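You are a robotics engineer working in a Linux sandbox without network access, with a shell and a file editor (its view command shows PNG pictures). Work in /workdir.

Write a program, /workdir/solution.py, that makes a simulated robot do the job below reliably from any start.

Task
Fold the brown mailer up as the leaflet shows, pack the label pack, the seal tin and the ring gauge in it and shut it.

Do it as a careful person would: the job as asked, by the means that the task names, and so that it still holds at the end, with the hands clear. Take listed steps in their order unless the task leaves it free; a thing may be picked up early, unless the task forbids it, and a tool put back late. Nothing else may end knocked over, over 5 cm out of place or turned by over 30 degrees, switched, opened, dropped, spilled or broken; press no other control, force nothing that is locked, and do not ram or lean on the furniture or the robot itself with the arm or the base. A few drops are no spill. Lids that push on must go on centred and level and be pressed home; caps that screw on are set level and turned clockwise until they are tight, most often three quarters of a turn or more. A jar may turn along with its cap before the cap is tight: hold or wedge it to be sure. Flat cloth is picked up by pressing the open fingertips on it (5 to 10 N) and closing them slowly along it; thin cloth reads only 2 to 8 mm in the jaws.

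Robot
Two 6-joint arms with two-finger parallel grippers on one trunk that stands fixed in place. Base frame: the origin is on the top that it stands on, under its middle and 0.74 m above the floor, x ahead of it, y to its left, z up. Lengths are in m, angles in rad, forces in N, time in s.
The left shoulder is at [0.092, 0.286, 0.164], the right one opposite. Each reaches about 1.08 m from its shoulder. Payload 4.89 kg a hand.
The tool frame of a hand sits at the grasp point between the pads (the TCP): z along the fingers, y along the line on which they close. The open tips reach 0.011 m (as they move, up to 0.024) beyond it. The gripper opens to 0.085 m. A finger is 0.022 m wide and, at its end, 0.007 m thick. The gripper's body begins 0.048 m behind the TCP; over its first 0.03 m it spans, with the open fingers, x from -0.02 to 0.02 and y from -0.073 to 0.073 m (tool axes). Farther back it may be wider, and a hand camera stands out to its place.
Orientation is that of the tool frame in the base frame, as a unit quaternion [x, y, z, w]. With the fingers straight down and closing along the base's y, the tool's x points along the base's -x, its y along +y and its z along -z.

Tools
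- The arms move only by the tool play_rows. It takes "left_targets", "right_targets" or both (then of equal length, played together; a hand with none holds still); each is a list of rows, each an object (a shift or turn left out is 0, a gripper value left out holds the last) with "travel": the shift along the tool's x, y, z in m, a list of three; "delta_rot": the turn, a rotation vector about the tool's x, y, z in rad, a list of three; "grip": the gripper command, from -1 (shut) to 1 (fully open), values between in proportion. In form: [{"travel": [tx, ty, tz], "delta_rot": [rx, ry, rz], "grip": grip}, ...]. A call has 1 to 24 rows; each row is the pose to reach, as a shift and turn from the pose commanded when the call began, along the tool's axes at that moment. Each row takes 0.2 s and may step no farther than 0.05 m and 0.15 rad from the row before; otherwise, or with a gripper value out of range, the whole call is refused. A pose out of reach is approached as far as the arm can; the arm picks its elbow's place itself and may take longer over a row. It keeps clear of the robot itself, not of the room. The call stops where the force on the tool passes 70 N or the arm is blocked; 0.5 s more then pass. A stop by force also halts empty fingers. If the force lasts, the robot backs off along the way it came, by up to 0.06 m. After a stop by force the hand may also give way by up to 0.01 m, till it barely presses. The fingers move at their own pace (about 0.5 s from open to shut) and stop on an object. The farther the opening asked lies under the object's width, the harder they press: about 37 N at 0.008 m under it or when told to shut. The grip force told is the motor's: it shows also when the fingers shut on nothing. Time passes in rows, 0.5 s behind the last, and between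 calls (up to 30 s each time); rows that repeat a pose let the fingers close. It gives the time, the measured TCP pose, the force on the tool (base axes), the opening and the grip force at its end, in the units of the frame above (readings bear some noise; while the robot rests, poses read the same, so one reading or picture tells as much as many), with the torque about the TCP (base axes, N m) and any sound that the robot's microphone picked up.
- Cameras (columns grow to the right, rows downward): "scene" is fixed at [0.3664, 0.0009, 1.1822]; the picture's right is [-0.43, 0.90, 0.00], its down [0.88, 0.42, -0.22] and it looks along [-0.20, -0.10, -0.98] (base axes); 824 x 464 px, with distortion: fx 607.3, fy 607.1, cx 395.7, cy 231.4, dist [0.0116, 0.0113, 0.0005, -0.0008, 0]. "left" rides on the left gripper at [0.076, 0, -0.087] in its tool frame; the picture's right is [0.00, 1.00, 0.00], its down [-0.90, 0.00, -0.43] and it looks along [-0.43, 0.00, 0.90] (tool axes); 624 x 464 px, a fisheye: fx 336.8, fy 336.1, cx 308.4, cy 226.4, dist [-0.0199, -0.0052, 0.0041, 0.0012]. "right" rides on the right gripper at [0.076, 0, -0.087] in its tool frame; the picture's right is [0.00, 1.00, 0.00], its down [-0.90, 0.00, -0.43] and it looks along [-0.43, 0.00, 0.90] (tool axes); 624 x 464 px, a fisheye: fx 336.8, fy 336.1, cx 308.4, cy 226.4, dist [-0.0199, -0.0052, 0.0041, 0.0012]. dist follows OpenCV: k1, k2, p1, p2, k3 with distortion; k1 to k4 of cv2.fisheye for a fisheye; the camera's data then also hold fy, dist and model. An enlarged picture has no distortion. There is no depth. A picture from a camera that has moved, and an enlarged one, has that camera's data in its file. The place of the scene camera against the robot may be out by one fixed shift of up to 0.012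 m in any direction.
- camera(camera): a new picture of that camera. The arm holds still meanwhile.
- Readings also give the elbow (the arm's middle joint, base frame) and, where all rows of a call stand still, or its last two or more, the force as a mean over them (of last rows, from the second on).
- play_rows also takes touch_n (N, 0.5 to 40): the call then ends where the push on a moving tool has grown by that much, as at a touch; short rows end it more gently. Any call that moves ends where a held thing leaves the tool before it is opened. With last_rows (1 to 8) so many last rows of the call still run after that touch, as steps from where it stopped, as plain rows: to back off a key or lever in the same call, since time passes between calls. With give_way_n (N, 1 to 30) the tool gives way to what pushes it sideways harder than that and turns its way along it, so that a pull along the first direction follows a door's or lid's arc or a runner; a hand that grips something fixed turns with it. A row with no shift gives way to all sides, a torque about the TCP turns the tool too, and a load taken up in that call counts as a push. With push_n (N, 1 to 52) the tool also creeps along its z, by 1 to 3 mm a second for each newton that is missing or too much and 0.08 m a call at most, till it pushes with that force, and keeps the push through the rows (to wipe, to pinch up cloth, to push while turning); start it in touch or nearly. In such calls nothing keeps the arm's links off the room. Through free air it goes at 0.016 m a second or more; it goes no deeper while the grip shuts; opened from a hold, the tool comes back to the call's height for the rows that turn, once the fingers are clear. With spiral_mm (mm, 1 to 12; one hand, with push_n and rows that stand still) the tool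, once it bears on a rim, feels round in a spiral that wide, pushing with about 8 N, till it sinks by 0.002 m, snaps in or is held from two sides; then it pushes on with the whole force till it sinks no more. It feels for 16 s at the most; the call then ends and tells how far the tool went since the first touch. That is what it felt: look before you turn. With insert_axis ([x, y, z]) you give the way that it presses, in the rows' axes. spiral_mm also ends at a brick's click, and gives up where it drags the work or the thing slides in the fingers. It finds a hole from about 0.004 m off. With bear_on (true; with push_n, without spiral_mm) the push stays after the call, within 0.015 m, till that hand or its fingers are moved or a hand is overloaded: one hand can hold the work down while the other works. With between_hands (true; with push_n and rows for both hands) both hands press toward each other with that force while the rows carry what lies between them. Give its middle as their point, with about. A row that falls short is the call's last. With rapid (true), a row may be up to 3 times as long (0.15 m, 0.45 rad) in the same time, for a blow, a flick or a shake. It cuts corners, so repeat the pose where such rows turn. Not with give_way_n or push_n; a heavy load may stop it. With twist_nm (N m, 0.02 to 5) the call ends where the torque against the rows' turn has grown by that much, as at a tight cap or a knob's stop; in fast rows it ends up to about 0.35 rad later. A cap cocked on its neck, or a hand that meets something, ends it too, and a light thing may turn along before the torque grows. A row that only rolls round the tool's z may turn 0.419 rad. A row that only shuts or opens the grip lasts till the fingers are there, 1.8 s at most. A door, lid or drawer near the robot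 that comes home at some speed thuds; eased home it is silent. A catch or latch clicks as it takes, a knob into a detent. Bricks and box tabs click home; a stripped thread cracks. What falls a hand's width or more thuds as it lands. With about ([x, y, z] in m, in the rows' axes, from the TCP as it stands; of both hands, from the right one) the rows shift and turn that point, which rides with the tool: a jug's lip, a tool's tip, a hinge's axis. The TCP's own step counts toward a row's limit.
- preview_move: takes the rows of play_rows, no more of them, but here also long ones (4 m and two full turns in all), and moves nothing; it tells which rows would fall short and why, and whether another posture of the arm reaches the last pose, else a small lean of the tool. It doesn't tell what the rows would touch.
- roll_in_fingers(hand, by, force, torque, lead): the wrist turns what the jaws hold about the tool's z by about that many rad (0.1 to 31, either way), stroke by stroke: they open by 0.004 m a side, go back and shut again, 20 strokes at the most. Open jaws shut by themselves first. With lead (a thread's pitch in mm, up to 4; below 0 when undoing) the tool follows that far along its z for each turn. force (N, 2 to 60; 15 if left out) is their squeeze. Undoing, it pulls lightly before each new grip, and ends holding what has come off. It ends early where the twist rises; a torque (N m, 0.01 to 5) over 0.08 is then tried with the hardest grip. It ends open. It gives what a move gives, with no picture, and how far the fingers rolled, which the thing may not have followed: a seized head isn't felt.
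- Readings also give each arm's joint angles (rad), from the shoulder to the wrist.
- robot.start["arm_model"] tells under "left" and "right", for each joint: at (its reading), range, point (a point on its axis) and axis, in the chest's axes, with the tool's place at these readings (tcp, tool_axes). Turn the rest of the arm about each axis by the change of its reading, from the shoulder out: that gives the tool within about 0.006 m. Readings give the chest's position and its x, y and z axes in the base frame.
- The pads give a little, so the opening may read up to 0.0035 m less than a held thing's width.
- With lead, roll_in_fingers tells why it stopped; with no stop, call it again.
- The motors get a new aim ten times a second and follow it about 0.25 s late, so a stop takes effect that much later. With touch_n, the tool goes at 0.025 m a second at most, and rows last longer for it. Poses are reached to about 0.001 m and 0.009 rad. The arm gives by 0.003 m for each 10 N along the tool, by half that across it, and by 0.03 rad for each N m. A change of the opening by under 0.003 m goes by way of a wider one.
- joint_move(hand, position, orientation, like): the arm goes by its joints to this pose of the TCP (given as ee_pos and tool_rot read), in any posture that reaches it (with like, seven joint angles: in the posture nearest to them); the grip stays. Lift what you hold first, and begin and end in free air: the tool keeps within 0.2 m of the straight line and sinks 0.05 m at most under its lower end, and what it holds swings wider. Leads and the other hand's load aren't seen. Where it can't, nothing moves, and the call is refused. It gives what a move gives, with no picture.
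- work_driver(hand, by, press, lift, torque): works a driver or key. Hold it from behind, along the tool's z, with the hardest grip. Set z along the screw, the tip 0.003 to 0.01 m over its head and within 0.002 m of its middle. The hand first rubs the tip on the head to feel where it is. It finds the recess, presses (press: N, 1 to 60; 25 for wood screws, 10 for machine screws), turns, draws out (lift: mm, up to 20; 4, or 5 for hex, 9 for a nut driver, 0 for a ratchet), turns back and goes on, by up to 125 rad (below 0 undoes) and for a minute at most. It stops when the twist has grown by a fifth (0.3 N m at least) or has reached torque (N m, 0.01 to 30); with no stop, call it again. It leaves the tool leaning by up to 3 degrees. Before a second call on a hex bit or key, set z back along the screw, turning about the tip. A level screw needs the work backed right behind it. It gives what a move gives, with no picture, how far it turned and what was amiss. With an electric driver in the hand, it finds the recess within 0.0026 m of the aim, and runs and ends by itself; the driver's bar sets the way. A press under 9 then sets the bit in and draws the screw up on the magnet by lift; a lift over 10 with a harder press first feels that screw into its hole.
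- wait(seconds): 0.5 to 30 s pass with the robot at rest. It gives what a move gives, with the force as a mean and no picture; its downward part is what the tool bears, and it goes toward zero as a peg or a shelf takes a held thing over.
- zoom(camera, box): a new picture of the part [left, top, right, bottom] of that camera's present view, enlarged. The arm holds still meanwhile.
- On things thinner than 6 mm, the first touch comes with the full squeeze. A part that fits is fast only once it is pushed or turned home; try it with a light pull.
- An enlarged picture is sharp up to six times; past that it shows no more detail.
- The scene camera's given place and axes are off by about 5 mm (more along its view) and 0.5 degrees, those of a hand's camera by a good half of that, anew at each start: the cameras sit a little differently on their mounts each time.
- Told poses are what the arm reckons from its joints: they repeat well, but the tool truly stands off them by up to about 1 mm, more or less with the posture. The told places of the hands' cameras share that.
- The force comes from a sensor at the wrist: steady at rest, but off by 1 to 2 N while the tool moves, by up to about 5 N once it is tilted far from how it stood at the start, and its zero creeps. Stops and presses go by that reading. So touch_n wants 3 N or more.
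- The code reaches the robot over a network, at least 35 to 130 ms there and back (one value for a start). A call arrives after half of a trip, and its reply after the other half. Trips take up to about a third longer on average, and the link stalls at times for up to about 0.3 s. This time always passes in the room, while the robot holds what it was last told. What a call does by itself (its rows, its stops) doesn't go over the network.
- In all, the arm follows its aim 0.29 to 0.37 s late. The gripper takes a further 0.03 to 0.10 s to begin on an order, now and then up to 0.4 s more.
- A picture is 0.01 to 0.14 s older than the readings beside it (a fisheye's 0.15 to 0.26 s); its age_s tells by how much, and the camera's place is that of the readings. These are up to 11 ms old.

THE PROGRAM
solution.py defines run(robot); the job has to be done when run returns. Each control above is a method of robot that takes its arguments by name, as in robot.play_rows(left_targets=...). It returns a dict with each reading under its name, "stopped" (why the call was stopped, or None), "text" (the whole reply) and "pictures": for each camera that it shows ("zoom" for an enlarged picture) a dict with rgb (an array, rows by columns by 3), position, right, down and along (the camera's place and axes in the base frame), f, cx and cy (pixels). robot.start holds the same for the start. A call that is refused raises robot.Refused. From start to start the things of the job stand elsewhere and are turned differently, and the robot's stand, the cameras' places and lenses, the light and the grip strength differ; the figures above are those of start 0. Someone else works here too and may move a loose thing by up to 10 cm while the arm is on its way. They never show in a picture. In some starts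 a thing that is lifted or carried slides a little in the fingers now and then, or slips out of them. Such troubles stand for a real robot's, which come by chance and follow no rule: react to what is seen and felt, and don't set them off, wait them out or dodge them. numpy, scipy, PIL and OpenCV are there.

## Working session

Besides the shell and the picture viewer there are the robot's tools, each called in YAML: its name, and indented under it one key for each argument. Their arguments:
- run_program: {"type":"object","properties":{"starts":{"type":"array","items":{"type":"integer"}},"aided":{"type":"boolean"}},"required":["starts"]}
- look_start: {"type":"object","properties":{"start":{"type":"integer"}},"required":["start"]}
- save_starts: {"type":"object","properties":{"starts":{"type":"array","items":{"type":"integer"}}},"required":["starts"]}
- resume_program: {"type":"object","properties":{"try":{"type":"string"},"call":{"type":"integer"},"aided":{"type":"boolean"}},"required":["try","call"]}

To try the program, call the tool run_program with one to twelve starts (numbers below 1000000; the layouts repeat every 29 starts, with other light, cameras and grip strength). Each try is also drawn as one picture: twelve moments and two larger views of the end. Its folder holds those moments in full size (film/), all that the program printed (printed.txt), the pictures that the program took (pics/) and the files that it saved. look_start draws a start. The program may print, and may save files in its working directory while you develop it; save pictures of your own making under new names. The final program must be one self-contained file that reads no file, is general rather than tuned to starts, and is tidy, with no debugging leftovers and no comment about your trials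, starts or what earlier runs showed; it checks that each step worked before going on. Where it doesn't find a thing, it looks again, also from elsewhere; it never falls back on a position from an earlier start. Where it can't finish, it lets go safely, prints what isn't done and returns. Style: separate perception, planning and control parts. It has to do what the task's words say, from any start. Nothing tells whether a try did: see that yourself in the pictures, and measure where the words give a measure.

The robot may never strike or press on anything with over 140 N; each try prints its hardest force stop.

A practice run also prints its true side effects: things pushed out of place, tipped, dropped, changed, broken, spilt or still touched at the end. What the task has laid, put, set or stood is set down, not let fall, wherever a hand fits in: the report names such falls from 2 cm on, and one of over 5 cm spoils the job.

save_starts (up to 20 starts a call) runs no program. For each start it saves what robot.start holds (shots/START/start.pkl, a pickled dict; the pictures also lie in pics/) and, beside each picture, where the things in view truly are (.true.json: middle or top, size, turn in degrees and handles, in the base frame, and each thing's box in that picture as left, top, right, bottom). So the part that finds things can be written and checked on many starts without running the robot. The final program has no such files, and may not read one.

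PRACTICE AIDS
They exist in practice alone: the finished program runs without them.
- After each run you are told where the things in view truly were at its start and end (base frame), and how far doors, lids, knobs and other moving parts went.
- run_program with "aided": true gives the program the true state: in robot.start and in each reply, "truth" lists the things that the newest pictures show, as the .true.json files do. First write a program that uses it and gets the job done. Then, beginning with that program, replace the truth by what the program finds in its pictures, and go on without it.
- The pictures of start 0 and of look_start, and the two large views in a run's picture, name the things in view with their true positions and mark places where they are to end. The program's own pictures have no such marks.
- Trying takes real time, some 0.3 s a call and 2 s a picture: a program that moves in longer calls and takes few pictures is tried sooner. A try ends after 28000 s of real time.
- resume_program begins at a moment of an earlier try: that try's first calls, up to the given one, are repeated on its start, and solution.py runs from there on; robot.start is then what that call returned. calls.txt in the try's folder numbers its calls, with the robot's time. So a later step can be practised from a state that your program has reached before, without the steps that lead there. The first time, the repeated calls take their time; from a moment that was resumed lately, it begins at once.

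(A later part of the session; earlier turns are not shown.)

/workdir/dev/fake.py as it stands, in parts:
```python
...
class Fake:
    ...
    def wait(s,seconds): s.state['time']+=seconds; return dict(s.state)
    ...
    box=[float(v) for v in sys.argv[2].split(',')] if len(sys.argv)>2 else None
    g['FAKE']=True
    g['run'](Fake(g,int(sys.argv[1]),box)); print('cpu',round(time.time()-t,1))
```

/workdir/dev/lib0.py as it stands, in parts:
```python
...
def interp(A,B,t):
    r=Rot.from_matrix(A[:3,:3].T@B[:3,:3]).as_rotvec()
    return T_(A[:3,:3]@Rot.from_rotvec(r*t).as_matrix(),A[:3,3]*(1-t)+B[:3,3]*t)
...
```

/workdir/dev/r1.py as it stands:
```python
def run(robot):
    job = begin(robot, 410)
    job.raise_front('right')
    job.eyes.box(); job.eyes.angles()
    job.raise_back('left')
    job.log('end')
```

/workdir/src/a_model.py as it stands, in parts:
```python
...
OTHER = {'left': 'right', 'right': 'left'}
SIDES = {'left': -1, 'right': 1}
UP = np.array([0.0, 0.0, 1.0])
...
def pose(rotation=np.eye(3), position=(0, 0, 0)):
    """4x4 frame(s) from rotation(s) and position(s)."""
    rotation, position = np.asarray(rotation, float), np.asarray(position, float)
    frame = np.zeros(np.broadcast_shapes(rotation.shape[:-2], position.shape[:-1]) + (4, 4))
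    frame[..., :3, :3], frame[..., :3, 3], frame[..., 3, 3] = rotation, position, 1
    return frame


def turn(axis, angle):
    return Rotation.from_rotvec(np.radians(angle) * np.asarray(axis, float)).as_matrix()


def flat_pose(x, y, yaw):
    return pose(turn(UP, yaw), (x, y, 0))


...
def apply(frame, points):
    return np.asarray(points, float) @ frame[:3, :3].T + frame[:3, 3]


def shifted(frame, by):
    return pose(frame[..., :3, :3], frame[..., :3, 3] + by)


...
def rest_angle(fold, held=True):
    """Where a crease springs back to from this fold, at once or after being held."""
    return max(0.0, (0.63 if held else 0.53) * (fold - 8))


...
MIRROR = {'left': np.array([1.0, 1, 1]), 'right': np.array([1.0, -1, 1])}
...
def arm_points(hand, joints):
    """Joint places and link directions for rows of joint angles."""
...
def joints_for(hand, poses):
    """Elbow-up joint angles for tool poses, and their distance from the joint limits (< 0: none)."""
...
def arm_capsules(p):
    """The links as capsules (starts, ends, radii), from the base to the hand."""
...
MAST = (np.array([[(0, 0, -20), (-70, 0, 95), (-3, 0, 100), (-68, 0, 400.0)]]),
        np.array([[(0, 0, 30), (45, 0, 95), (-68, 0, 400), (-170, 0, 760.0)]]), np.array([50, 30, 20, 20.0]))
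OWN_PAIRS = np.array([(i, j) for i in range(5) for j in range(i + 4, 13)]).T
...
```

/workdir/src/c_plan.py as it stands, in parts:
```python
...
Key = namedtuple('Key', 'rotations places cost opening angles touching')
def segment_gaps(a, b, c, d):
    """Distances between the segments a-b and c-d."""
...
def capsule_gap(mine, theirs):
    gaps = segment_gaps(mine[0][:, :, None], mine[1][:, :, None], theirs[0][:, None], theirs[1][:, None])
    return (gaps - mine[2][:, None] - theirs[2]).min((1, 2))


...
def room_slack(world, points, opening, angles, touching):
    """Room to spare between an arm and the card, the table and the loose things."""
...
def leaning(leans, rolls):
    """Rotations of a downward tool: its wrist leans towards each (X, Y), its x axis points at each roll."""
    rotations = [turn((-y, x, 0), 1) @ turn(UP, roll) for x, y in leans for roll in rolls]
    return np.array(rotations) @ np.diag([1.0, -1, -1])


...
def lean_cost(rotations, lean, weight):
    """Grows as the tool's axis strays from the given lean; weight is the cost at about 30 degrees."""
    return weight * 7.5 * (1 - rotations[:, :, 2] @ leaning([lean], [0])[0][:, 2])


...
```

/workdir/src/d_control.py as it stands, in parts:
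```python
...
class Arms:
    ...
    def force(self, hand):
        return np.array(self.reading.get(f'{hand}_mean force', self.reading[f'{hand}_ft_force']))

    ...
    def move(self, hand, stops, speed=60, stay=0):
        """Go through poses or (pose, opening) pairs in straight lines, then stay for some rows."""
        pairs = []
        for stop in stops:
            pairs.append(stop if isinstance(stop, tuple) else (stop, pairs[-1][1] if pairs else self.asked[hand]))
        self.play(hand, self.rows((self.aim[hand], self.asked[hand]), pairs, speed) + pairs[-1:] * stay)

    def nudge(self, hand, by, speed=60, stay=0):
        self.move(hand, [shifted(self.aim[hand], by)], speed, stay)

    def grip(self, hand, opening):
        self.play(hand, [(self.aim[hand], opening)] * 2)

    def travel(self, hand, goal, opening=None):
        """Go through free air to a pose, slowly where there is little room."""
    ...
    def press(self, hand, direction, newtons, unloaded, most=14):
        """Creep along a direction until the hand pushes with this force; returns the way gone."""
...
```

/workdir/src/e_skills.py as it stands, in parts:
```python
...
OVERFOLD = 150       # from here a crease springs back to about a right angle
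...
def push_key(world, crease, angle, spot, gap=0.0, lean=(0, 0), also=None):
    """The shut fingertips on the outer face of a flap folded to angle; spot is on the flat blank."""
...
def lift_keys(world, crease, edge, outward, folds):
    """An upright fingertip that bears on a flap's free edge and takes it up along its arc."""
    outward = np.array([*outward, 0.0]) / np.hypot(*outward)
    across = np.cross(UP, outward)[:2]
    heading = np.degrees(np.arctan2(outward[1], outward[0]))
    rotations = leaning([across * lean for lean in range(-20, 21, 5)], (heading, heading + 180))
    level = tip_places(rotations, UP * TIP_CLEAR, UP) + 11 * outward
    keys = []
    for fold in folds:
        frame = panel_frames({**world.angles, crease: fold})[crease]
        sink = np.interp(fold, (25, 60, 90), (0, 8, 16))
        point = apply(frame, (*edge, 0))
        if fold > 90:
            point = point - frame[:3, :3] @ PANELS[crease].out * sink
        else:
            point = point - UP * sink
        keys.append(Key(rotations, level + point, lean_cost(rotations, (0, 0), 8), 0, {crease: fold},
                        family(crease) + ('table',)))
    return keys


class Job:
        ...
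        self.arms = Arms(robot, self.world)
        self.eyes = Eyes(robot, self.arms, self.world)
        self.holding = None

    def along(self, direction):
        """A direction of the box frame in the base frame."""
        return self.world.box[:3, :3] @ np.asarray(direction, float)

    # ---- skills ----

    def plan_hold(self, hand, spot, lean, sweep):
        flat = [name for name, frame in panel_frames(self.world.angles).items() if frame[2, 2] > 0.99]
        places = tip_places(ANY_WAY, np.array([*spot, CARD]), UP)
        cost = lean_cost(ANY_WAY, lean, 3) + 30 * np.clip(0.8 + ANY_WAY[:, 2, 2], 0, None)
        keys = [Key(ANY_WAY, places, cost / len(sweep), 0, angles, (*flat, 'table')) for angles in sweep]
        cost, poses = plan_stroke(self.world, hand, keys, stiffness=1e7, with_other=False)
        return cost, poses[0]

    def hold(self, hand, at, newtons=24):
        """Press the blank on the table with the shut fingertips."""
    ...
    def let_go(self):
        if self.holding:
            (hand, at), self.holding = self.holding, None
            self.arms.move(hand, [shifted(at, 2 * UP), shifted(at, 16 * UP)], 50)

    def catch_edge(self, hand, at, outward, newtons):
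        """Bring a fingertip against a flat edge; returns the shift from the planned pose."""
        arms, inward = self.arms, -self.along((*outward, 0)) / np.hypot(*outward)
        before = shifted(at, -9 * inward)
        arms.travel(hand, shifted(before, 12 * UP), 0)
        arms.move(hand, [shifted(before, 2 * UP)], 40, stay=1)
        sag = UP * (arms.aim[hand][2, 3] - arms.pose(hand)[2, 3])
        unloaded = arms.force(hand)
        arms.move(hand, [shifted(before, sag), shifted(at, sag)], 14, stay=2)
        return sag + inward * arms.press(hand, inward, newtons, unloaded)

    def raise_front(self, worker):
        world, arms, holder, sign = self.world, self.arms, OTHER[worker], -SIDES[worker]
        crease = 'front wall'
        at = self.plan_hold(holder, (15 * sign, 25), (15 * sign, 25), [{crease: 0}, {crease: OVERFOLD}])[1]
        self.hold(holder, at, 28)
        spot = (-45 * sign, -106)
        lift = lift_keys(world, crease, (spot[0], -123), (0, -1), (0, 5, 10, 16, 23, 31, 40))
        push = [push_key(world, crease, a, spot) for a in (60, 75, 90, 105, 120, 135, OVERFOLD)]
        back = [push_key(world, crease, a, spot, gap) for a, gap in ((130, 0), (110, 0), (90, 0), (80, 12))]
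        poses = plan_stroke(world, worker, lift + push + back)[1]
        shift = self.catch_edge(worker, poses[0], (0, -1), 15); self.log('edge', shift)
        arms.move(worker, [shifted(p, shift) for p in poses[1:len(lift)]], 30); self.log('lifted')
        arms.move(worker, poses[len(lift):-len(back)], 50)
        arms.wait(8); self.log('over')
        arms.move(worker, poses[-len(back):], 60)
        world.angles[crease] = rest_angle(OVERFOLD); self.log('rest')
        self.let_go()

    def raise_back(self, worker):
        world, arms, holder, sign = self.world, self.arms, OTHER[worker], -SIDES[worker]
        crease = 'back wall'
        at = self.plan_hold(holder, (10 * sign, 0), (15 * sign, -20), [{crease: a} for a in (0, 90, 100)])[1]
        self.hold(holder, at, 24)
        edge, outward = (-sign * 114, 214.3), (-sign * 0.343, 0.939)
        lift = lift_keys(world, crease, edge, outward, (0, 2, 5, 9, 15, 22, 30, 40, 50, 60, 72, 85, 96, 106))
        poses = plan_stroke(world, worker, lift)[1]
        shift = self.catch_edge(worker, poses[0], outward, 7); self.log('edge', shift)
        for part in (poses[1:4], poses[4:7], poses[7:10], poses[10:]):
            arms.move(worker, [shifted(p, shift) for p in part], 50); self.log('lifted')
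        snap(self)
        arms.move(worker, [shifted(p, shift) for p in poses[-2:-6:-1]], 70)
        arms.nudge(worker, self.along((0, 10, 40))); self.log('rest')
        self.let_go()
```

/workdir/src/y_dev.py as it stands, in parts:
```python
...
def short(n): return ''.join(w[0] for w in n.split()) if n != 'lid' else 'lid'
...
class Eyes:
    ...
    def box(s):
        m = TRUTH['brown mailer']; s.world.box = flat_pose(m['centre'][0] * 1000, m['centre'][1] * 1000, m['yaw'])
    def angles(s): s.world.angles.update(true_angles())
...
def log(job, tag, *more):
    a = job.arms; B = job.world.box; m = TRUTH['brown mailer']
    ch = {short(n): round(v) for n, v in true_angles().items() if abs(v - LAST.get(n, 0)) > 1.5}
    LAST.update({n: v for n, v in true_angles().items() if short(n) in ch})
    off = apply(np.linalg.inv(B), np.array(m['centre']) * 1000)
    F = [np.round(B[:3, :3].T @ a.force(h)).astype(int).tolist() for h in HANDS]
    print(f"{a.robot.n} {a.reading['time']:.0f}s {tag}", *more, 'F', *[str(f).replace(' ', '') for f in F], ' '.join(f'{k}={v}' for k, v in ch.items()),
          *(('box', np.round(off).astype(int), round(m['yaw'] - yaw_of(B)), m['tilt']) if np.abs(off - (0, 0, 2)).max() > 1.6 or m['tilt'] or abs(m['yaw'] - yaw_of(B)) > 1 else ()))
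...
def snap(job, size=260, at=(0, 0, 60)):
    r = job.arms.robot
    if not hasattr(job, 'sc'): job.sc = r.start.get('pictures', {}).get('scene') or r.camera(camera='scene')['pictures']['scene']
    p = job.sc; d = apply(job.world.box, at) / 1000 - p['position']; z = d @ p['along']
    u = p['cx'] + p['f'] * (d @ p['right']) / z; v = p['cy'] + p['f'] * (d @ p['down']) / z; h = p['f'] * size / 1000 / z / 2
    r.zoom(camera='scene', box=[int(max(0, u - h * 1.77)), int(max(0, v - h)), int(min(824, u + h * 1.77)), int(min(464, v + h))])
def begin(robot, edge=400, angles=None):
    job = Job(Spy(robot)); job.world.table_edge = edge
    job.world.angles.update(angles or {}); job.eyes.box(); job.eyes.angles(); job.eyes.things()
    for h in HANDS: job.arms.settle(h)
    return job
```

```bash
cd /workdir; cat >> src/y_dev.py <<'E'
def why(world, hand, joints, opening, angles, touching, with_other=True):
    p = arm_points(hand, joints); starts, ends, radii = mine = arm_capsules(p); i, j = OWN_PAIRS
    own = (segment_gaps(starts[:, i], ends[:, i], starts[:, j], ends[:, j]) - radii[i] - radii[j]).min(1)
    theirs = arm_capsules(arm_points(OTHER[hand], world.joints[OTHER[hand]]))
    c = {'own': (own - 43) / 2, 'mast': (capsule_gap(mine, MAST) - 10) / 2}
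    if with_other: c['other'] = (capsule_gap(mine, theirs) - 20) / 2
    global panel_frames
    keep, things, edge = panel_frames, world.things, world.table_edge
    frames = keep(angles)
    try:
        panel_frames = lambda a: {}; world.things = {}; c['table'] = room_slack(world, p, opening, angles, touching); world.table_edge = -1e9
        for n, t in things.items(): world.things = {n: t}; c[n] = room_slack(world, p, opening, angles, touching)
        world.things = {}
        for n in frames: panel_frames = lambda a: {n: frames[n]}; c[short(n)] = room_slack(world, p, opening, angles, touching)
    finally: panel_frames, world.things, world.table_edge = keep, things, edge
    return c
def tell(world, T):
    R = world.box[:3, :3].T @ T[:3, :3]; z = -R[:, 2]; t = np.degrees(np.arccos(z[2])); d = z[:2] / max(1e-6, np.hypot(*z[:2])) * t
    x = turn((-d[1], d[0], 0), -1) @ R[:, 0]
    return '(%d,%d|%d)' % (round(d[0]), round(d[1]), round(np.degrees(np.arctan2(x[1], x[0]))))
_plan_stroke = plan_stroke
def plan_stroke(world, hand, keys, stiffness=25.0, with_other=True):
    try: c, poses = _plan_stroke(world, hand, keys, stiffness, with_other)
    except Failed as e:
        if globals().get('WHY'):
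            key = keys[int(str(e).split('pose ')[1].split()[0]) - 1]; T = world.box @ pose(key.rotations, key.places); q, room = joints_for(hand, T); ok = (room > 0.04) & (key.cost < 50)
            print('  why', e, key.angles, 'reachable', ok.sum())
            if ok.any():
                c = why(world, hand, q[ok], key.opening, {**world.angles, **key.angles}, key.touching, with_other); m = np.min(list(c.values()), 0)
                for i in np.argsort(-m)[:3]: print('    ', tell(world, T[ok][i]), {k: round(float(v[i]), 1) for k, v in c.items() if v[i] < 3})
        raise
    if globals().get('WHY'): print('  plan', hand, round(c, 1), ' '.join(k for k, _ in itertools.groupby(tell(world, T) for T in poses)))
    return c, poses
E
sed -i "s/g\['FAKE'\]=True/g['FAKE']=g['WHY']=True/" dev/fake.py
cat > dev/F <<'E'
#!/bin/bash
cd /workdir; python3 dev/fake.py "$@" 2>&1 | grep -v -E '^\s+(File|~|\^|raise|g\[|return|job\.|self\.|poses|cost|at =|try)|^Traceback|^    [a-z].*\(|F \[0,0,0\] \[0,0,0\] *$'
E
chmod +x dev/F; dev/B dev/r1.py; for s in 6 4 16; do dev/F $s; done
```

```text
  plan left 0.7 (-20,20|30)
  plan right 25.1 (0,0|90) (-10,-30|75) (0,-30|75)
  plan right 3.1 (20,-20|-90)
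  why the left hand has no room at pose 11 of 14 {'back wall': 72} reachable 18
     (-5,-2|110) {'other': -3.1, 'tf': -4.4}
     (-5,-2|-70) {'other': -3.1, 'tf': -4.4}
     (14,5|-70) {'tf': -8.9}
Failed: the left hand has no room at pose 11 of 14
  plan left 1.2 (-20,20|15)
  plan right 22.9 (0,0|90) (5,0|90) (0,-30|75)
  plan right 3.1 (20,-20|-90)
  why the left hand has no room at pose 1 of 14 {'back wall': 0} reachable 18
     (-19,-7|-70) {'mast': -7.5}
     (-19,-7|110) {'mast': -7.5}
     (-14,-5|-70) {'mast': -10.8}
Failed: the left hand has no room at pose 1 of 14
  plan left 0.5 (-20,20|75)
  plan right 25.7 (-5,0|90) (0,0|90) (-10,-30|75)
  plan right 2.9 (20,-20|-90)
  why the left hand has no room at pose 8 of 14 {'back wall': 40} reachable 18
     (19,7|-70) {'tf': -0.4}
     (19,7|110) {'other': -1.0, 'tf': -0.4}
     (14,5|-70) {'other': -2.2}
Failed: the left hand has no room at pose 8 of 14
```

```bash
cd /workdir; python3 - <<'E'
s=open('src/e_skills.py').read()
s=s.replace("OTHER[worker], -SIDES[worker]","OTHER[worker], self.side_of(worker)")
s=s.replace("(15 * sign, 25), (15 * sign, 25)","(-15 * sign, 25), (-15 * sign, 25)").replace("spot = (-45 * sign, -106)","spot = (45 * sign, -106)")
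s=s.replace("(10 * sign, 0), (15 * sign, -20)","(-10 * sign, 0), (-15 * sign, -20)").replace("(-sign * 114, 214.3), (-sign * 0.343, 0.939)","(sign * 120, 212.1), (sign * 0.343, 0.939)")
s=s.replace("""    # ---- skills ----
""","""    def side_of(self, hand):
        \"\"\"+1 for the arm on the box's right, -1 for the other.\"\"\"
        return 1 if self.world.box[1, 0] * MIRROR[hand][1] > 0 else -1

    # ---- skills ----
""")
open('src/e_skills.py','w').write(s)
E
dev/B dev/r1.py; for s in "6" "6 350,0,90" "6 300,50,110" "6 300,-50,110" "6 300,0,120"; do echo == $s; dev/F $s; done
```

```text
== 6
  plan left 1.1 (10,20|45)
  plan right 23.6 (0,0|90) (-10,-30|75) (0,-20|90)
  plan right 2.8 (-20,-20|-105)
  plan left 7.7 (0,0|70) (5,-2|70) (9,-3|70) (5,-2|70)
cpu 5.3
== 6 350,0,90
  plan left 1.1 (10,20|45)
  plan right 24.0 (0,0|90) (-10,-30|75) (0,-20|90)
  plan right 2.8 (-20,-20|-105)
  plan left 7.6 (0,0|70) (5,-2|70) (9,-3|70) (5,-2|70)
cpu 4.8
== 6 300,50,110
  plan left 1.1 (10,20|15)
  plan right 26.8 (0,0|90) (5,0|90) (-10,-30|75) (0,-20|90)
  plan right 2.8 (-20,-20|-105)
  plan left 41.9 (9,-3|70) (5,-2|70) (9,-3|70) (5,-2|70) (0,0|70)
cpu 5.8
== 6 300,-50,110
  plan left 1.0 (10,20|15)
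  plan right 26.8 (0,0|90) (5,0|90) (0,-30|90)
  plan right 8.1 (10,-20|-90)
  why the left hand has no room at pose 1 of 14 {'back wall': 0} reachable 18
     (-19,7|-110) {'mast': -26.6}
     (-19,7|70) {'mast': -26.6}
     (0,0|-110) {'mast': -26.9}
Failed: the left hand has no room at pose 1 of 14
== 6 300,0,120
  plan left 1.0 (10,20|0)
  plan right 28.1 (0,0|90) (-10,-20|90)
  plan right 11.2 (10,-20|-90)
  why the left hand has no room at pose 1 of 14 {'back wall': 0} reachable 18
     (0,0|-110) {'mast': -27.5}
     (0,0|70) {'mast': -27.5}
     (5,-2|70) {'mast': -27.7}
Failed: the left hand has no room at pose 1 of 14
```

```bash
cd /workdir; cat >> src/e_skills.py <<'E'

    def stroke(self, hand, approach, push, retreat, stay=0):
        """Push a flap through the keys, keep it there for a while and let it spring back."""
        arms = self.arms
        poses = plan_stroke(self.world, hand, [approach] + push + retreat)[1]
        arms.travel(hand, poses[0], 0)
        arms.move(hand, poses[1:1 + len(push)], 55)
        if stay:
            arms.wait(stay)
        self.log('over')
        arms.move(hand, poses[1 + len(push):], 70)

    def hold_side(self, hand, sweep):
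        sign = self.side_of(hand)
        self.hold(hand, self.plan_hold(hand, (182 * sign, 0), (10 * sign, -20), sweep)[1], 28)

    def overfold_back(self, worker):
        world, sign, crease = self.world, self.side_of(worker), 'back wall'
        start = world.angles[crease]

        def key(angle, gap=0.0):
            spot = sign * np.interp(angle, (60, 110), (95, 10)), np.interp(angle, (60, 105), (200, 108))
            return push_key(world, crease, angle, spot, gap)
        self.stroke(worker, key(start, 18)._replace(touching=()),
                    [key(a) for a in np.linspace(start, OVERFOLD, 9)],
                    [key(130), key(115), push_key(world, crease, 100, (10 * sign, 108)),
                     push_key(world, crease, 90, (10 * sign, 108), 15)], 8)
        world.angles[crease] = rest_angle(OVERFOLD); self.log('rest')

    def fold_ear(self, worker, end):
        world, sign = self.world, self.side_of(worker)
        crease = f"{'right' if sign > 0 else 'left'} {end} ear"
        spot = (124 * sign, 76 * (1 if end == 'back' else -1))
        start, top = world.angles[crease], 156

        def key(angle, gap=0.0):
            return push_key(world, crease, angle, spot, gap)
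        self.stroke(worker, key(start, 14)._replace(touching=()), [key(a) for a in np.linspace(start, top, 10)],
                    [key(135), key(115), key(95), key(90, 12)], 6)
        world.angles[crease] = rest_angle(top); self.log('rest')
E
cat > dev/r1.py <<'E'
def run(robot):
    job = begin(robot, 410); fake = globals().get('FAKE')
    job.raise_front('right')
    job.eyes.box(); job.eyes.angles()
    job.raise_back('left')
    job.world.angles['back wall'] = 50
    job.eyes.box(); job.eyes.angles(); job.log('STAGE overfold')
    job.hold_side('right', [{'back wall': a} for a in (50, 90, 120, 150)])
    job.overfold_back('left'); job.eyes.angles()
    job.fold_ear('left', 'back'); job.eyes.angles()
    job.fold_ear('left', 'front'); job.let_go(); snap(job)
    job.log('end')
E
dev/B dev/r1.py; dev/F 6
```

```text
  plan left 1.1 (10,20|45)
  plan right 23.6 (0,0|90) (-10,-30|75) (0,-20|90)
  plan right 2.8 (-20,-20|-105)
  plan left 7.7 (0,0|70) (5,-2|70) (9,-3|70) (5,-2|70)
  plan right 0.1 (-10,-20|-105)
  plan left 21.9 (10,50|75) (10,50|90) (10,40|105) (10,30|105) (10,20|105)
  plan left 85.0 (10,20|30) (30,-10|30) (30,-10|15) (30,-10|0) (30,-10|-15) (30,-10|-30) (30,-20|-30) (20,-20|-45) (20,-20|-60)
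  plan left 26.7 (30,-20|60) (30,-10|60) (30,0|45) (30,10|45)
cpu 18.5
```

run_program:
  starts: [6]
  aided: true

```text
start 6: the program crashed; ended at 85 s after 39 calls; force stops 0; side effects: sample mailer left inner is still touched; picture: runs/022_start6/film.png
truly, at the start (base frame, m): brown mailer middle [0.318, -0.011, 0.002], turned 90.0 degrees; label pack middle [0.184, -0.286, 0.008], turned 92.0 degrees; brown mailer inside top [0.314, -0.011, 0.003], turned 90.0 degrees; seal tin middle [0.226, 0.336, 0.008], turned 178.0 degrees; ring gauge middle [0.229, 0.253, 0.008], turned -176.0 degrees; brown mailer left front ear middle [0.406, -0.127, 0.002], turned to -0.0 degrees (shut 90.0, open 0.0); brown mailer front wall middle [0.408, -0.012, 0.002], turned to -0.0 degrees (shut 90.0, open 0.0); brown mailer left wall top middle [0.317, -0.175, 0.002], turned to 0.0 degrees (shut 90.0, open 0.0); brown mailer left outer wall middle [0.317, -0.138, 0.002], turned to -0.0 degrees (shut 90.0, open 0.0); brown mailer left inner wall middle [0.317, -0.211, 0.002], turned to 0.0 degrees (shut 90.0, open 0.0); brown mailer right front ear middle [0.408, 0.103, 0.002], turned to -0.0 degrees (shut 90.0, open 0.0); brown mailer right inner wall middle [0.32, 0.189, 0.002], turned to 0.0 degrees (shut 90.0, open 0.0); brown mailer left back ear middle [0.229, -0.126, 0.002], turned to 0.0 degrees (shut 90.0, open 0.0); brown mailer right wall top middle [0.319, 0.153, 0.002], turned to 0.0 degrees (shut 90.0, open 0.0); brown mailer right outer wall middle [0.319, 0.116, 0.002], turned to -0.0 degrees (shut 90.0, open 0.0); brown mailer back wall middle [0.228, -0.01, 0.002], turned to -0.0 degrees (shut 90.0, open 0.0)
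truly, at the end (base frame, m): brown mailer middle [0.318, -0.012, 0.002], turned 89.0 degrees; label pack middle [0.184, -0.286, 0.008], turned 92.0 degrees; brown mailer inside top [0.314, -0.012, 0.003], turned 89.0 degrees; seal tin middle [0.226, 0.336, 0.008], turned 178.0 degrees; ring gauge middle [0.229, 0.253, 0.008], turned -176.0 degrees; brown mailer left inner wall middle [0.315, -0.212, 0.001], turned to 0.4 degrees (shut 90.0, open 0.0); brown mailer left wall top middle [0.316, -0.175, 0.001], turned to -0.3 degrees (shut 90.0, open 0.0); brown mailer left outer wall middle [0.316, -0.139, 0.002], turned to -0.0 degrees (shut 90.0, open 0.0); brown mailer left front ear middle [0.403, -0.128, 0.011], turned to -0.0 degrees (shut 90.0, open 0.0); brown mailer left back ear middle [0.228, -0.125, 0.002], turned to 0.0 degrees (shut 90.0, open 0.0); brown mailer right lid wing middle [0.142, 0.098, 0.002], turned to 0.0 degrees (shut 90.0, open 0.0); brown mailer right back ear middle [0.232, 0.105, 0.002], turned to 0.0 degrees (shut 90.0, open 0.0); brown mailer front wall middle [0.407, -0.013, 0.012], turned to 17.5 degrees (shut 90.0, open 0.0); brown mailer left lid wing middle [0.138, -0.115, 0.002], turned to -0.0 degrees (shut 90.0, open 0.0); brown mailer back wall middle [0.228, -0.01, 0.002], turned to -0.0 degrees (shut 90.0, open 0.0); brown mailer lid middle [0.14, -0.009, 0.002], turned to 0.3 degrees (shut 90.0, open 0.0)
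truly, parts that move: brown mailer left front ear turns from 90 (shut) to 0 (open) degrees: -0 at the start, -0 to -0 on the way, -0 at the end; brown mailer front wall turns from 90 (shut) to 0 (open) degrees: -0 at the start, -0 to 38.6 on the way, 17.5 at the end; brown mailer left wall top turns from 90 (shut) to 0 (open) degrees: 0 at the start, -0.3 to 0 on the way, -0.3 at the end; brown mailer left outer wall turns from 90 (shut) to 0 (open) degrees: -0 at the start, -0 to -0 on the way, -0 at the end; brown mailer left inner wall turns from 90 (shut) to 0 (open) degrees: 0 at the start, 0 to 0.4 on the way, 0.4 at the end; brown mailer right front ear turns from 90 (shut) to 0 (open) degrees: -0 at the start, -0 to -0 on the way, 0 at the end; brown mailer right inner wall turns from 90 (shut) to 0 (open) degrees: 0 at the start, 0 to 0 on the way, -0 at the end; brown mailer left back ear turns from 90 (shut) to 0 (open) degrees: 0 at the start, 0 to 0 on the way, 0 at the end
14 26s edge [-6.3  0.   0.2] F [3,4,27] [-4,-14,-1] fw=2
15 29s lifted F [3,5,26] [-2,-10,4] fw=39
17 42s over F [3,5,26] [-1,-1,-1] fw=18
18 44s rest F [3,4,27] [0,-1,-1] 
27 62s edge [ 1.7 -0.7  0. ] F [3,6,0] [-3,3,22] 
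28 64s lifted F [1,4,-1] [-4,3,22] bw=5 lid=3 rlw=9
29 66s lifted F [0,0,0] [-3,2,22] bw=0 lid=0 rlw=0
30 68s lifted F [0,0,0] [-3,2,22] 
31 72s lifted F [0,0,0] [-3,2,21] 
34 76s rest F [0,0,0] [-3,2,21] 
35 77s STAGE overfold F [0,0,0] [-1,-1,-1] 
Traceback (most recent call last):
  File "solution.py", line 797, in run
    job.overfold_back('left'); job.eyes.angles()
    ~~~~~~~~~~~~~~~~~^^^^^^^^
  File "solution.py", line 689, in overfold_back
    self.stroke(worker, key(start, 18)._replace(touching=()),
    ~~~~~~~~~~~^^^^^^^^^^^^^^^^^^^^^^^^^^^^^^^^^^^^^^^^^^^^^^
  File "solution.py", line 670, in stroke
    poses = plan_stroke(self.world, hand, [approach] + push + retreat)[1]
            ~~~~~~~~~~~^^^^^^^^^^^^^^^^^^^^^^^^^^^^^^^^^^^^^^^^^^^^^^^
  File "solution.py", line 778, in plan_stroke
    try: c, poses = _plan_stroke(world, hand, keys, stiffness, with_other)
                    ~~~~~~~~~~~~^^^^^^^^^^^^^^^^^^^^^^^^^^^^^^^^^^^^^^^^^^
  File "solution.py", line 371, in plan_stroke
    raise Failed(f'the {hand} hand has no room at pose {number + 1} of {len(keys)}')
<run_path>.Failed: the left hand has no room at pose 1 of 14
```

```bash
cd /workdir; ls runs/022_start6/film runs/022_start6/pics; cat runs/022_start6/calls.txt | tr '\n' ';' | cut -c1-1200
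```

```text
runs/022_start6/film:
00_0s.png
01_8s.png
02_14s.png
03_26s.png
04_33s.png
05_42s.png
06_49s.png
07_58s.png
08_64s.png
09_77s.png
10_84s.png
11_85s.png

runs/022_start6/pics:
000_left.json
000_left.png
000_right.json
000_right.png
000_scene.json
000_scene.png
042_zoom.json
042_zoom.png
1 0.9 s joint_move;2 1.7 s joint_move;3 3.9 s play_rows;4 7.6 s play_rows;5 8.7 s play_rows;6 10.5 s play_rows;7 12.2 s play_rows;8 13.6 s play_rows;9 17.8 s play_rows;10 20.3 s play_rows;11 21.6 s play_rows;12 23.6 s play_rows;13 25.2 s play_rows;14 26.5 s play_rows;15 29.1 s play_rows;16 33.4 s play_rows;17 41.9 s wait;18 44.2 s play_rows;19 45.6 s play_rows;20 49.3 s play_rows;21 50.4 s play_rows;22 52.2 s play_rows;23 53.9 s play_rows;24 57.6 s play_rows;25 58.9 s play_rows;26 60.9 s play_rows;27 62.2 s play_rows;28 63.6 s play_rows;29 65.7 s play_rows;30 68.1 s play_rows;31 71.5 s play_rows;32 71.6 s zoom;33 74.2 s play_rows;34 75.7 s play_rows;35 77.2 s play_rows;36 80.8 s play_rows;37 81.8 s play_rows;38 83.7 s play_rows;39 85.3 s play_rows;
```

View /workdir/runs/022_start6/film.png

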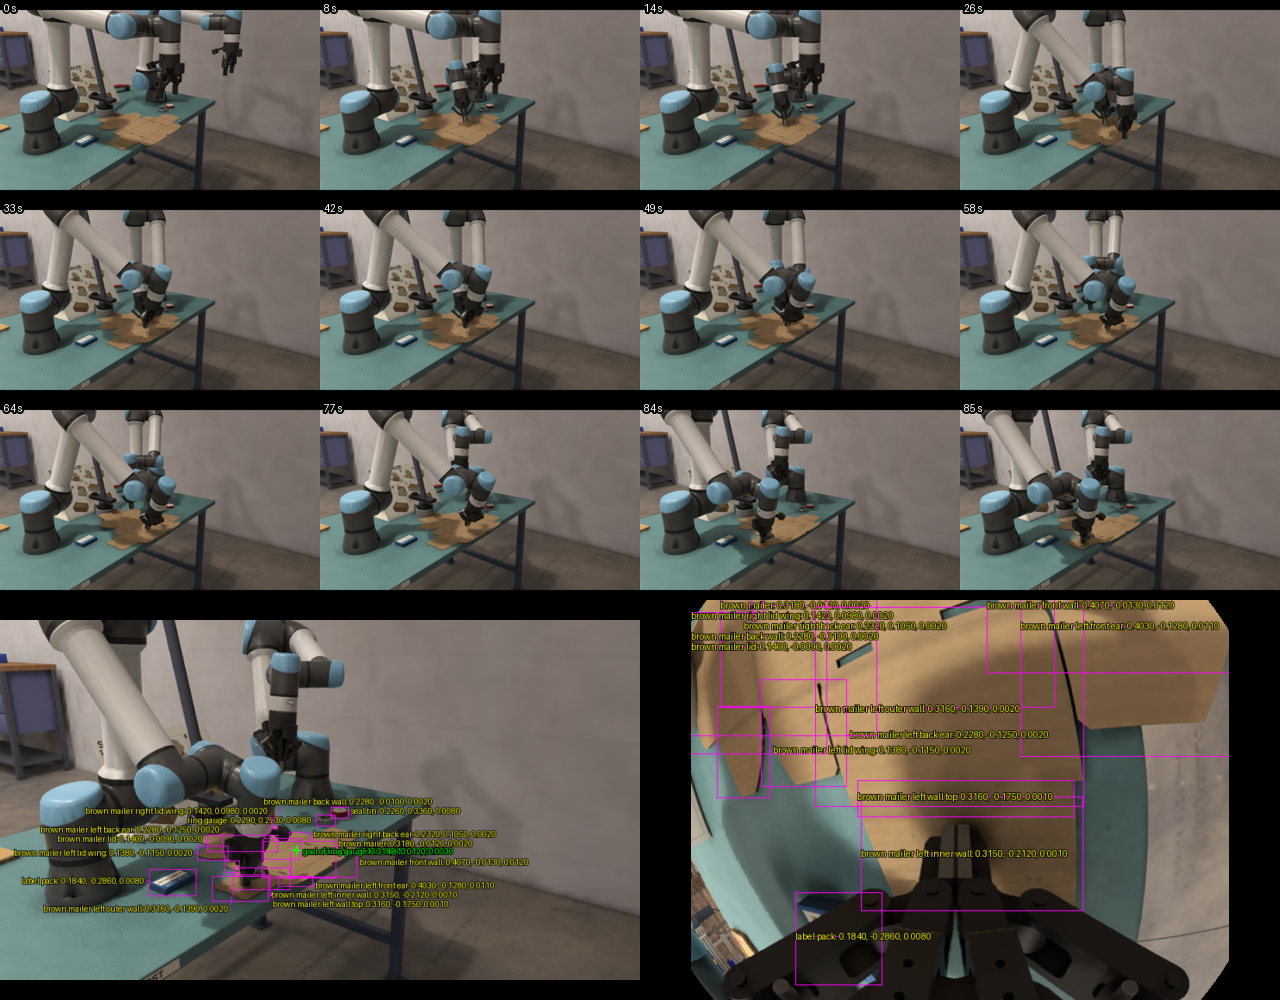

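```bash
cd /workdir; python3 - <<'E'
s=open('src/e_skills.py').read()
a=s.index("    def catch_edge"); b=s.index("    def stroke")
s=s[:a]+'''    def lift_edge(self, hand, poses, folds, outward, newtons):
        """Bear on a flat flap's edge and take it up by friction, until the fingertip has it from behind."""
        arms, inward = self.arms, -self.along((*outward, 0)) / np.hypot(*outward)
        before = shifted(poses[0], -9 * inward)
        arms.travel(hand, shifted(before, 12 * UP), 0)
        arms.move(hand, [shifted(before, 2 * UP)], 40, stay=1)
        sag = UP * (arms.aim[hand][2, 3] - arms.pose(hand)[2, 3])
        unloaded = arms.force(hand)
        arms.move(hand, [shifted(before, sag), shifted(poses[0], sag)], 14, stay=2)
        bite = arms.press(hand, inward, newtons, unloaded); self.log('edge', round(bite, 1))
        stops = []
        for at, fold in zip(poses[1:], folds[1:]):
            stops.append(shifted(at, sag + inward * bite * np.interp(fold, (30, 60), (1, 0))))
            if fold < 25:
                arms.move(hand, stops, 30, stay=2); self.log('lift', fold)
                bite, stops = bite + arms.press(hand, inward, 0.85 * newtons, unloaded, 5), []
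        arms.move(hand, stops, 40); self.log('lifted', round(bite, 1))

    def raise_front(self, worker):
        world, arms, holder, sign = self.world, self.arms, OTHER[worker], self.side_of(worker)
        crease = 'front wall'
        at = self.plan_hold(holder, (0, 25), (-15 * sign, 25), [{crease: 0}, {crease: OVERFOLD}])[1]
        self.hold(holder, at, 28)
        spot, folds = (30 * sign, -106), (0, 8, 18, 28, 38, 48, 60)
        lift = lift_keys(world, crease, (spot[0], -123), (0, -1), folds)
        push = [push_key(world, crease, a, spot) for a in (75, 90, 105, 120, 135, OVERFOLD)]
        back = [push_key(world, crease, a, spot, gap) for a, gap in ((130, 0), (110, 0), (90, 0), (80, 12))]
        poses = plan_stroke(world, worker, lift + push + back)[1]
        self.lift_edge(worker, poses[:len(lift)], folds, (0, -1), 15)
        arms.move(worker, poses[len(lift):-len(back)], 50)
        arms.wait(8); self.log('over')
        arms.move(worker, poses[-len(back):], 60)
        world.angles[crease] = rest_angle(OVERFOLD); self.log('rest')
        self.let_go()

    def raise_back(self, worker):
        world, arms, holder, sign = self.world, self.arms, OTHER[worker], self.side_of(worker)
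        crease = 'back wall'
        at = self.plan_hold(holder, (-10 * sign, 0), (-15 * sign, -20), [{crease: a} for a in (0, 90, 100)])[1]
        self.hold(holder, at, 24)
        edge, outward = (sign * 114, 214.3), (sign * 0.343, 0.939)
        folds = (0, 3, 7, 12, 20, 30, 40, 50, 60, 72, 85, 96, 106)
        poses = plan_stroke(world, worker, lift_keys(world, crease, edge, outward, folds))[1]
        self.lift_edge(worker, poses, folds, outward, 10)
        snap(self)
        arms.move(worker, poses[-2:-7:-1], 70)
        arms.nudge(worker, self.along((0, 10, 40))); self.log('rest')
        self.let_go()

'''+s[b:]
s=s.replace("sink = np.interp(fold, (25, 60, 90), (0, 8, 16))","sink = np.interp(fold, (36, 60, 90), (0, 12, 18))")
open('src/e_skills.py','w').write(s)
s=open('src/y_dev.py').read()
s=s.replace("    off = apply(","    if 'brown mailer tuck flap' in a.robot.seen and tag.startswith('lift'): more += ('t',)\n    off = apply(")
open('src/y_dev.py','w').write(s)
E
dev/B dev/r1.py; dev/F 6
```

```text
  plan left 1.1 (10,20|30)
  plan right 14.4 (0,0|90) (5,0|90) (0,-20|90) (0,-30|90)
  plan right 2.8 (-20,-20|-105)
  plan left 13.1 (0,0|70) (5,-2|70) (9,-3|70) (14,-5|70) (9,-3|70) (5,-2|70)
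  plan right 0.1 (-10,-20|-105)
  plan left 21.7 (10,50|75) (10,50|90) (10,40|105) (10,30|105) (10,20|105)
  plan left 85.0 (10,20|30) (30,-10|30) (30,-10|15) (30,-10|0) (30,-10|-15) (30,-10|-30) (30,-20|-30) (20,-20|-45) (20,-20|-60)
  plan left 26.7 (30,-20|60) (30,-10|60) (30,0|45) (30,10|45)
cpu 16.9
```

run_program:
  starts: [6]
  aided: true

```text
start 6: the program crashed; ended at 75 s after 37 calls; force stops 0; side effects: sample mailer is still touched; picture: runs/023_start6/film.png
truly, at the start (base frame, m): brown mailer middle [0.318, -0.011, 0.002], turned 90.0 degrees; label pack middle [0.184, -0.286, 0.008], turned 92.0 degrees; brown mailer inside top [0.314, -0.011, 0.003], turned 90.0 degrees; seal tin middle [0.226, 0.336, 0.008], turned 178.0 degrees; ring gauge middle [0.229, 0.253, 0.008], turned -176.0 degrees; brown mailer left front ear middle [0.406, -0.127, 0.002], turned to -0.0 degrees (shut 90.0, open 0.0); brown mailer front wall middle [0.408, -0.012, 0.002], turned to -0.0 degrees (shut 90.0, open 0.0); brown mailer left wall top middle [0.317, -0.175, 0.002], turned to 0.0 degrees (shut 90.0, open 0.0); brown mailer left outer wall middle [0.317, -0.138, 0.002], turned to -0.0 degrees (shut 90.0, open 0.0); brown mailer left inner wall middle [0.317, -0.211, 0.002], turned to 0.0 degrees (shut 90.0, open 0.0); brown mailer right front ear middle [0.408, 0.103, 0.002], turned to -0.0 degrees (shut 90.0, open 0.0); brown mailer right inner wall middle [0.32, 0.189, 0.002], turned to 0.0 degrees (shut 90.0, open 0.0); brown mailer left back ear middle [0.229, -0.126, 0.002], turned to 0.0 degrees (shut 90.0, open 0.0); brown mailer right wall top middle [0.319, 0.153, 0.002], turned to 0.0 degrees (shut 90.0, open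 0.0); brown mailer right outer wall middle [0.319, 0.116, 0.002], turned to -0.0 degrees (shut 90.0, open 0.0); brown mailer back wall middle [0.228, -0.01, 0.002], turned to -0.0 degrees (shut 90.0, open 0.0)
truly, at the end (base frame, m): brown mailer middle [0.32, -0.012, 0.002], turned 89.0 degrees; label pack middle [0.184, -0.286, 0.008], turned 92.0 degrees; brown mailer inside top [0.316, -0.012, 0.003], turned 89.0 degrees; seal tin middle [0.226, 0.336, 0.008], turned 178.0 degrees; ring gauge middle [0.229, 0.253, 0.008], turned -176.0 degrees; brown mailer right lid wing middle [0.143, 0.098, 0.003], turned to 1.6 degrees (shut 90.0, open 0.0); brown mailer front wall middle [0.409, -0.013, 0.008], turned to 11.0 degrees (shut 90.0, open 0.0); brown mailer back wall middle [0.23, -0.01, 0.002], turned to 0.1 degrees (shut 90.0, open 0.0); brown mailer left outer wall middle [0.318, -0.139, 0.002], turned to 0.1 degrees (shut 90.0, open 0.0); brown mailer left front ear middle [0.406, -0.128, 0.008], turned to -0.0 degrees (shut 90.0, open 0.0); brown mailer lid middle [0.141, -0.009, 0.002], turned to 0.0 degrees (shut 90.0, open 0.0); brown mailer tuck flap middle [0.057, -0.008, 0.002], turned to -0.6 degrees (shut 90.0, open 0.0); brown mailer right back ear middle [0.233, 0.105, 0.002], turned to 0.0 degrees (shut 90.0, open 0.0); brown mailer left back ear middle [0.23, -0.126, 0.002], turned to 0.0 degrees (shut 90.0, open 0.0); brown mailer right outer wall middle [0.321, 0.115, 0.002], turned to 0.3 degrees (shut 90.0, open 0.0); brown mailer left wall top middle [0.318, -0.175, 0.002], turned to -0.0 degrees (shut 90.0, open 0.0)
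truly, parts that move: brown mailer left front ear turns from 90 (shut) to 0 (open) degrees: -0 at the start, -0 to -0 on the way, -0 at the end; brown mailer front wall turns from 90 (shut) to 0 (open) degrees: -0 at the start, -0 to 18.4 on the way, 11 at the end; brown mailer left wall top turns from 90 (shut) to 0 (open) degrees: 0 at the start, 0 to 0 on the way, -0 at the end; brown mailer left outer wall turns from 90 (shut) to 0 (open) degrees: -0 at the start, -0 to 0.1 on the way, 0.1 at the end; brown mailer left inner wall turns from 90 (shut) to 0 (open) degrees: 0 at the start, 0 to 0 on the way, 0 at the end; brown mailer right front ear turns from 90 (shut) to 0 (open) degrees: -0 at the start, -0 to -0 on the way, 0 at the end; brown mailer right inner wall turns from 90 (shut) to 0 (open) degrees: 0 at the start, 0 to 0 on the way, 0 at the end; brown mailer left back ear turns from 90 (shut) to 0 (open) degrees: 0 at the start, 0 to 0 on the way, 0 at the end
14 27s edge 6.0 F [4,4,28] [-2,-14,0] 
15 28s lift 8 F [4,5,28] [-2,-13,-1] fw=8
16 29s lift 18 F [3,5,27] [-2,-12,0] fw=18
17 32s lifted 6.0 F [3,5,27] [0,-1,0] fw=11
19 43s over F [3,5,27] [-1,-2,-1] 
20 46s rest F [3,5,28] [0,-1,-1] 
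30 65s edge 2.1 F [5,7,2] [-4,4,25] 
31 67s lift 3 t F [4,7,0] [-4,3,25] bw=2
32 68s lift 7 t F [2,4,0] [-4,3,25] bw=4 lid=3 rlw=3
34 71s lift 12 t F [2,6,-1] [-4,1,24] tf=-5 rlw=17 box [ 0 -2  2] 0 0
Traceback (most recent call last):
  File "solution.py", line 798, in run
    job.raise_back('left')
    ~~~~~~~~~~~~~~^^^^^^^^
  File "solution.py", line 665, in raise_back
    self.lift_edge(worker, poses, folds, outward, 10)
    ~~~~~~~~~~~~~~^^^^^^^^^^^^^^^^^^^^^^^^^^^^^^^^^^^
  File "solution.py", line 637, in lift_edge
    bite, stops = bite + arms.press(hand, inward, 0.85 * newtons, unloaded, 5), []
                         ~~~~~~~~~~^^^^^^^^^^^^^^^^^^^^^^^^^^^^^^^^^^^^^^^^^^^
  File "solution.py", line 527, in press
    raise Failed(f'the {hand} hand feels nothing where the card should be')
<run_path>.Failed: the left hand feels nothing where the card should be
```

```bash
cd /workdir
python3 - <<'E'
s=open('src/e_skills.py').read()
a=s.index("    def lift_edge"); b=s.index("    def raise_front")
s=s[:a]+'''    def lift_edge(self, hand, poses, folds, outward, newtons):
        """Take a flat flap up by its edge. The fingertip has only 2 mm of the edge at first and soon slips,
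        so it just starts the crease, and then takes the edge again where that now stands off the table."""
        arms, inward = self.arms, -self.along((*outward, 0)) / np.hypot(*outward)
        before = shifted(poses[0], -9 * inward)
        arms.travel(hand, shifted(before, 12 * UP), 0)
        arms.move(hand, [shifted(before, 2 * UP)], 40, stay=1)
        sag = UP * (arms.aim[hand][2, 3] - arms.pose(hand)[2, 3])
        unloaded = arms.force(hand)
        arms.move(hand, [shifted(before, sag), shifted(poses[0], sag + inward)], 16, stay=2)
        bite = 1 + arms.press(hand, inward, newtons, unloaded); self.log('edge', round(bite, 1))
        arc = [shifted(at, sag + inward * bite * np.interp(fold, (30, 60), (1, 0))) for at, fold in zip(poses, folds)]
        start = [at for at, fold in zip(arc, folds) if 0 < fold < 32]
        clear = shifted(before, UP * (start[-1][2, 3] - before[2, 3]))
        arms.move(hand, start, 60); self.log('start')
        arms.move(hand, [clear, shifted(before, 6 * UP)], 70); self.log('drop')
        arms.move(hand, [shifted(before, 1.5 * UP), shifted(arc[0], 1.5 * UP)], 25)
        bite = arms.press(hand, inward, 0.8 * newtons, unloaded); self.log('edge', round(bite, 1))
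        arms.move(hand, [shifted(at, inward * bite * np.interp(fold, (0, 30), (1, 0)) - UP * np.interp(fold, (0, 8, 30, 60), (0, 2, 5, 0)))
                         for at, fold in zip(arc[1:], folds[1:])], 50); self.log('lifted')

    def slide_box(self, hand, goal):
        """Take the standing front wall between the fingers and slide the mailer to a new place."""
        world, arms = self.world, self.arms
        rotations = leaning([(x, 0) for x in range(-30, 31, 10)], (0, 180))
        depth = np.array([40 * self.side_of(hand), -56.5, 42]) - 24 * rotations[:, :, 2]
        key = Key(rotations, depth, lean_cost(rotations, (0, 0), 2), 40, {}, ('front wall',))
        at = plan_stroke(world, hand, [key])[1][0]
        arms.travel(hand, shifted(at, 45 * UP), 44)
        arms.move(hand, [at], 80)
        arms.grip(hand, 0); self.log('pinch', world.opening[hand])
        arms.move(hand, [shifted(goal @ np.linalg.inv(world.box) @ at, 0.5 * UP)], 70)
        world.box = goal; self.log('slid')
        arms.grip(hand, 30)
        arms.nudge(hand, 45 * UP, 120)

'''+s[b:]
s=s.replace("folds = (0, 3, 7, 12, 20, 30,","folds = (0, 4, 9, 15, 22, 30,")
open('src/e_skills.py','w').write(s)
s=open('dev/r1.py').read()
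s=s.replace("    job.raise_back('left')","    job.slide_box('right', flat_pose(365, -11, 90))\n    if not fake: job.eyes.box()\n    job.log('STAGE back'); job.raise_back('left')").replace("    job.eyes.box(); job.eyes.angles(); job.log('STAGE overfold')","    if not fake: job.eyes.box(); job.eyes.angles()\n    job.log('STAGE overfold')")
open('dev/r1.py','w').write(s)
E
dev/B dev/r1.py; dev/F 6
```

```text
  plan left 1.1 (10,20|30)
  plan right 14.4 (0,0|90) (5,0|90) (0,-20|90) (0,-30|90)
  plan right 1.2 (-10,0|180)
23 47s slid F [0,0,0] [0,0,0]  box [ 0 47  2] 0 0
25 49s STAGE back F [0,0,0] [0,0,0]  box [ 0 47  2] 0 0
  plan right 0.7 (-20,-20|-105)
  plan left 12.1 (0,0|70) (5,-2|70) (9,-3|70) (14,-5|70) (9,-3|70) (5,-2|70)
32 64s edge 1.0 F [0,0,0] [0,0,0]  box [ 0 47  2] 0 0
33 67s start F [0,0,0] [0,0,0]  box [ 0 47  2] 0 0
34 69s drop F [0,0,0] [0,0,0]  box [ 0 47  2] 0 0
35 71s edge 0.0 F [0,0,0] [0,0,0]  box [ 0 47  2] 0 0
37 79s lifted F [0,0,0] [0,0,0]  box [ 0 47  2] 0 0
40 84s rest F [0,0,0] [0,0,0]  box [ 0 47  2] 0 0
41 85s STAGE overfold F [0,0,0] [0,0,0]  box [ 0 47  2] 0 0
  plan right 0.1 (-10,-20|-105)
  plan left 21.2 (0,50|60) (0,50|75) (0,40|75) (0,30|75) (0,20|75)
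48 110s over F [0,0,0] [0,0,0]  box [ 0 47  2] 0 0
49 113s rest F [0,0,0] [0,0,0]  box [ 0 47  2] 0 0
  plan left 55.7 (10,20|30) (30,0|45) (40,0|45) (50,-10|60) (40,-20|60)
52 128s over F [0,0,0] [0,0,0]  box [ 0 47  2] 0 0
53 130s rest F [0,0,0] [0,0,0]  box [ 0 47  2] 0 0
  plan left 24.0 (30,-20|75) (30,-10|60) (30,0|45) (30,10|45)
56 143s over F [0,0,0] [0,0,0]  box [ 0 47  2] 0 0
57 145s rest F [0,0,0] [0,0,0]  box [ 0 47  2] 0 0
59 146s end F [0,0,0] [0,0,0]  box [ 0 47  2] 0 0
cpu 18.0
```

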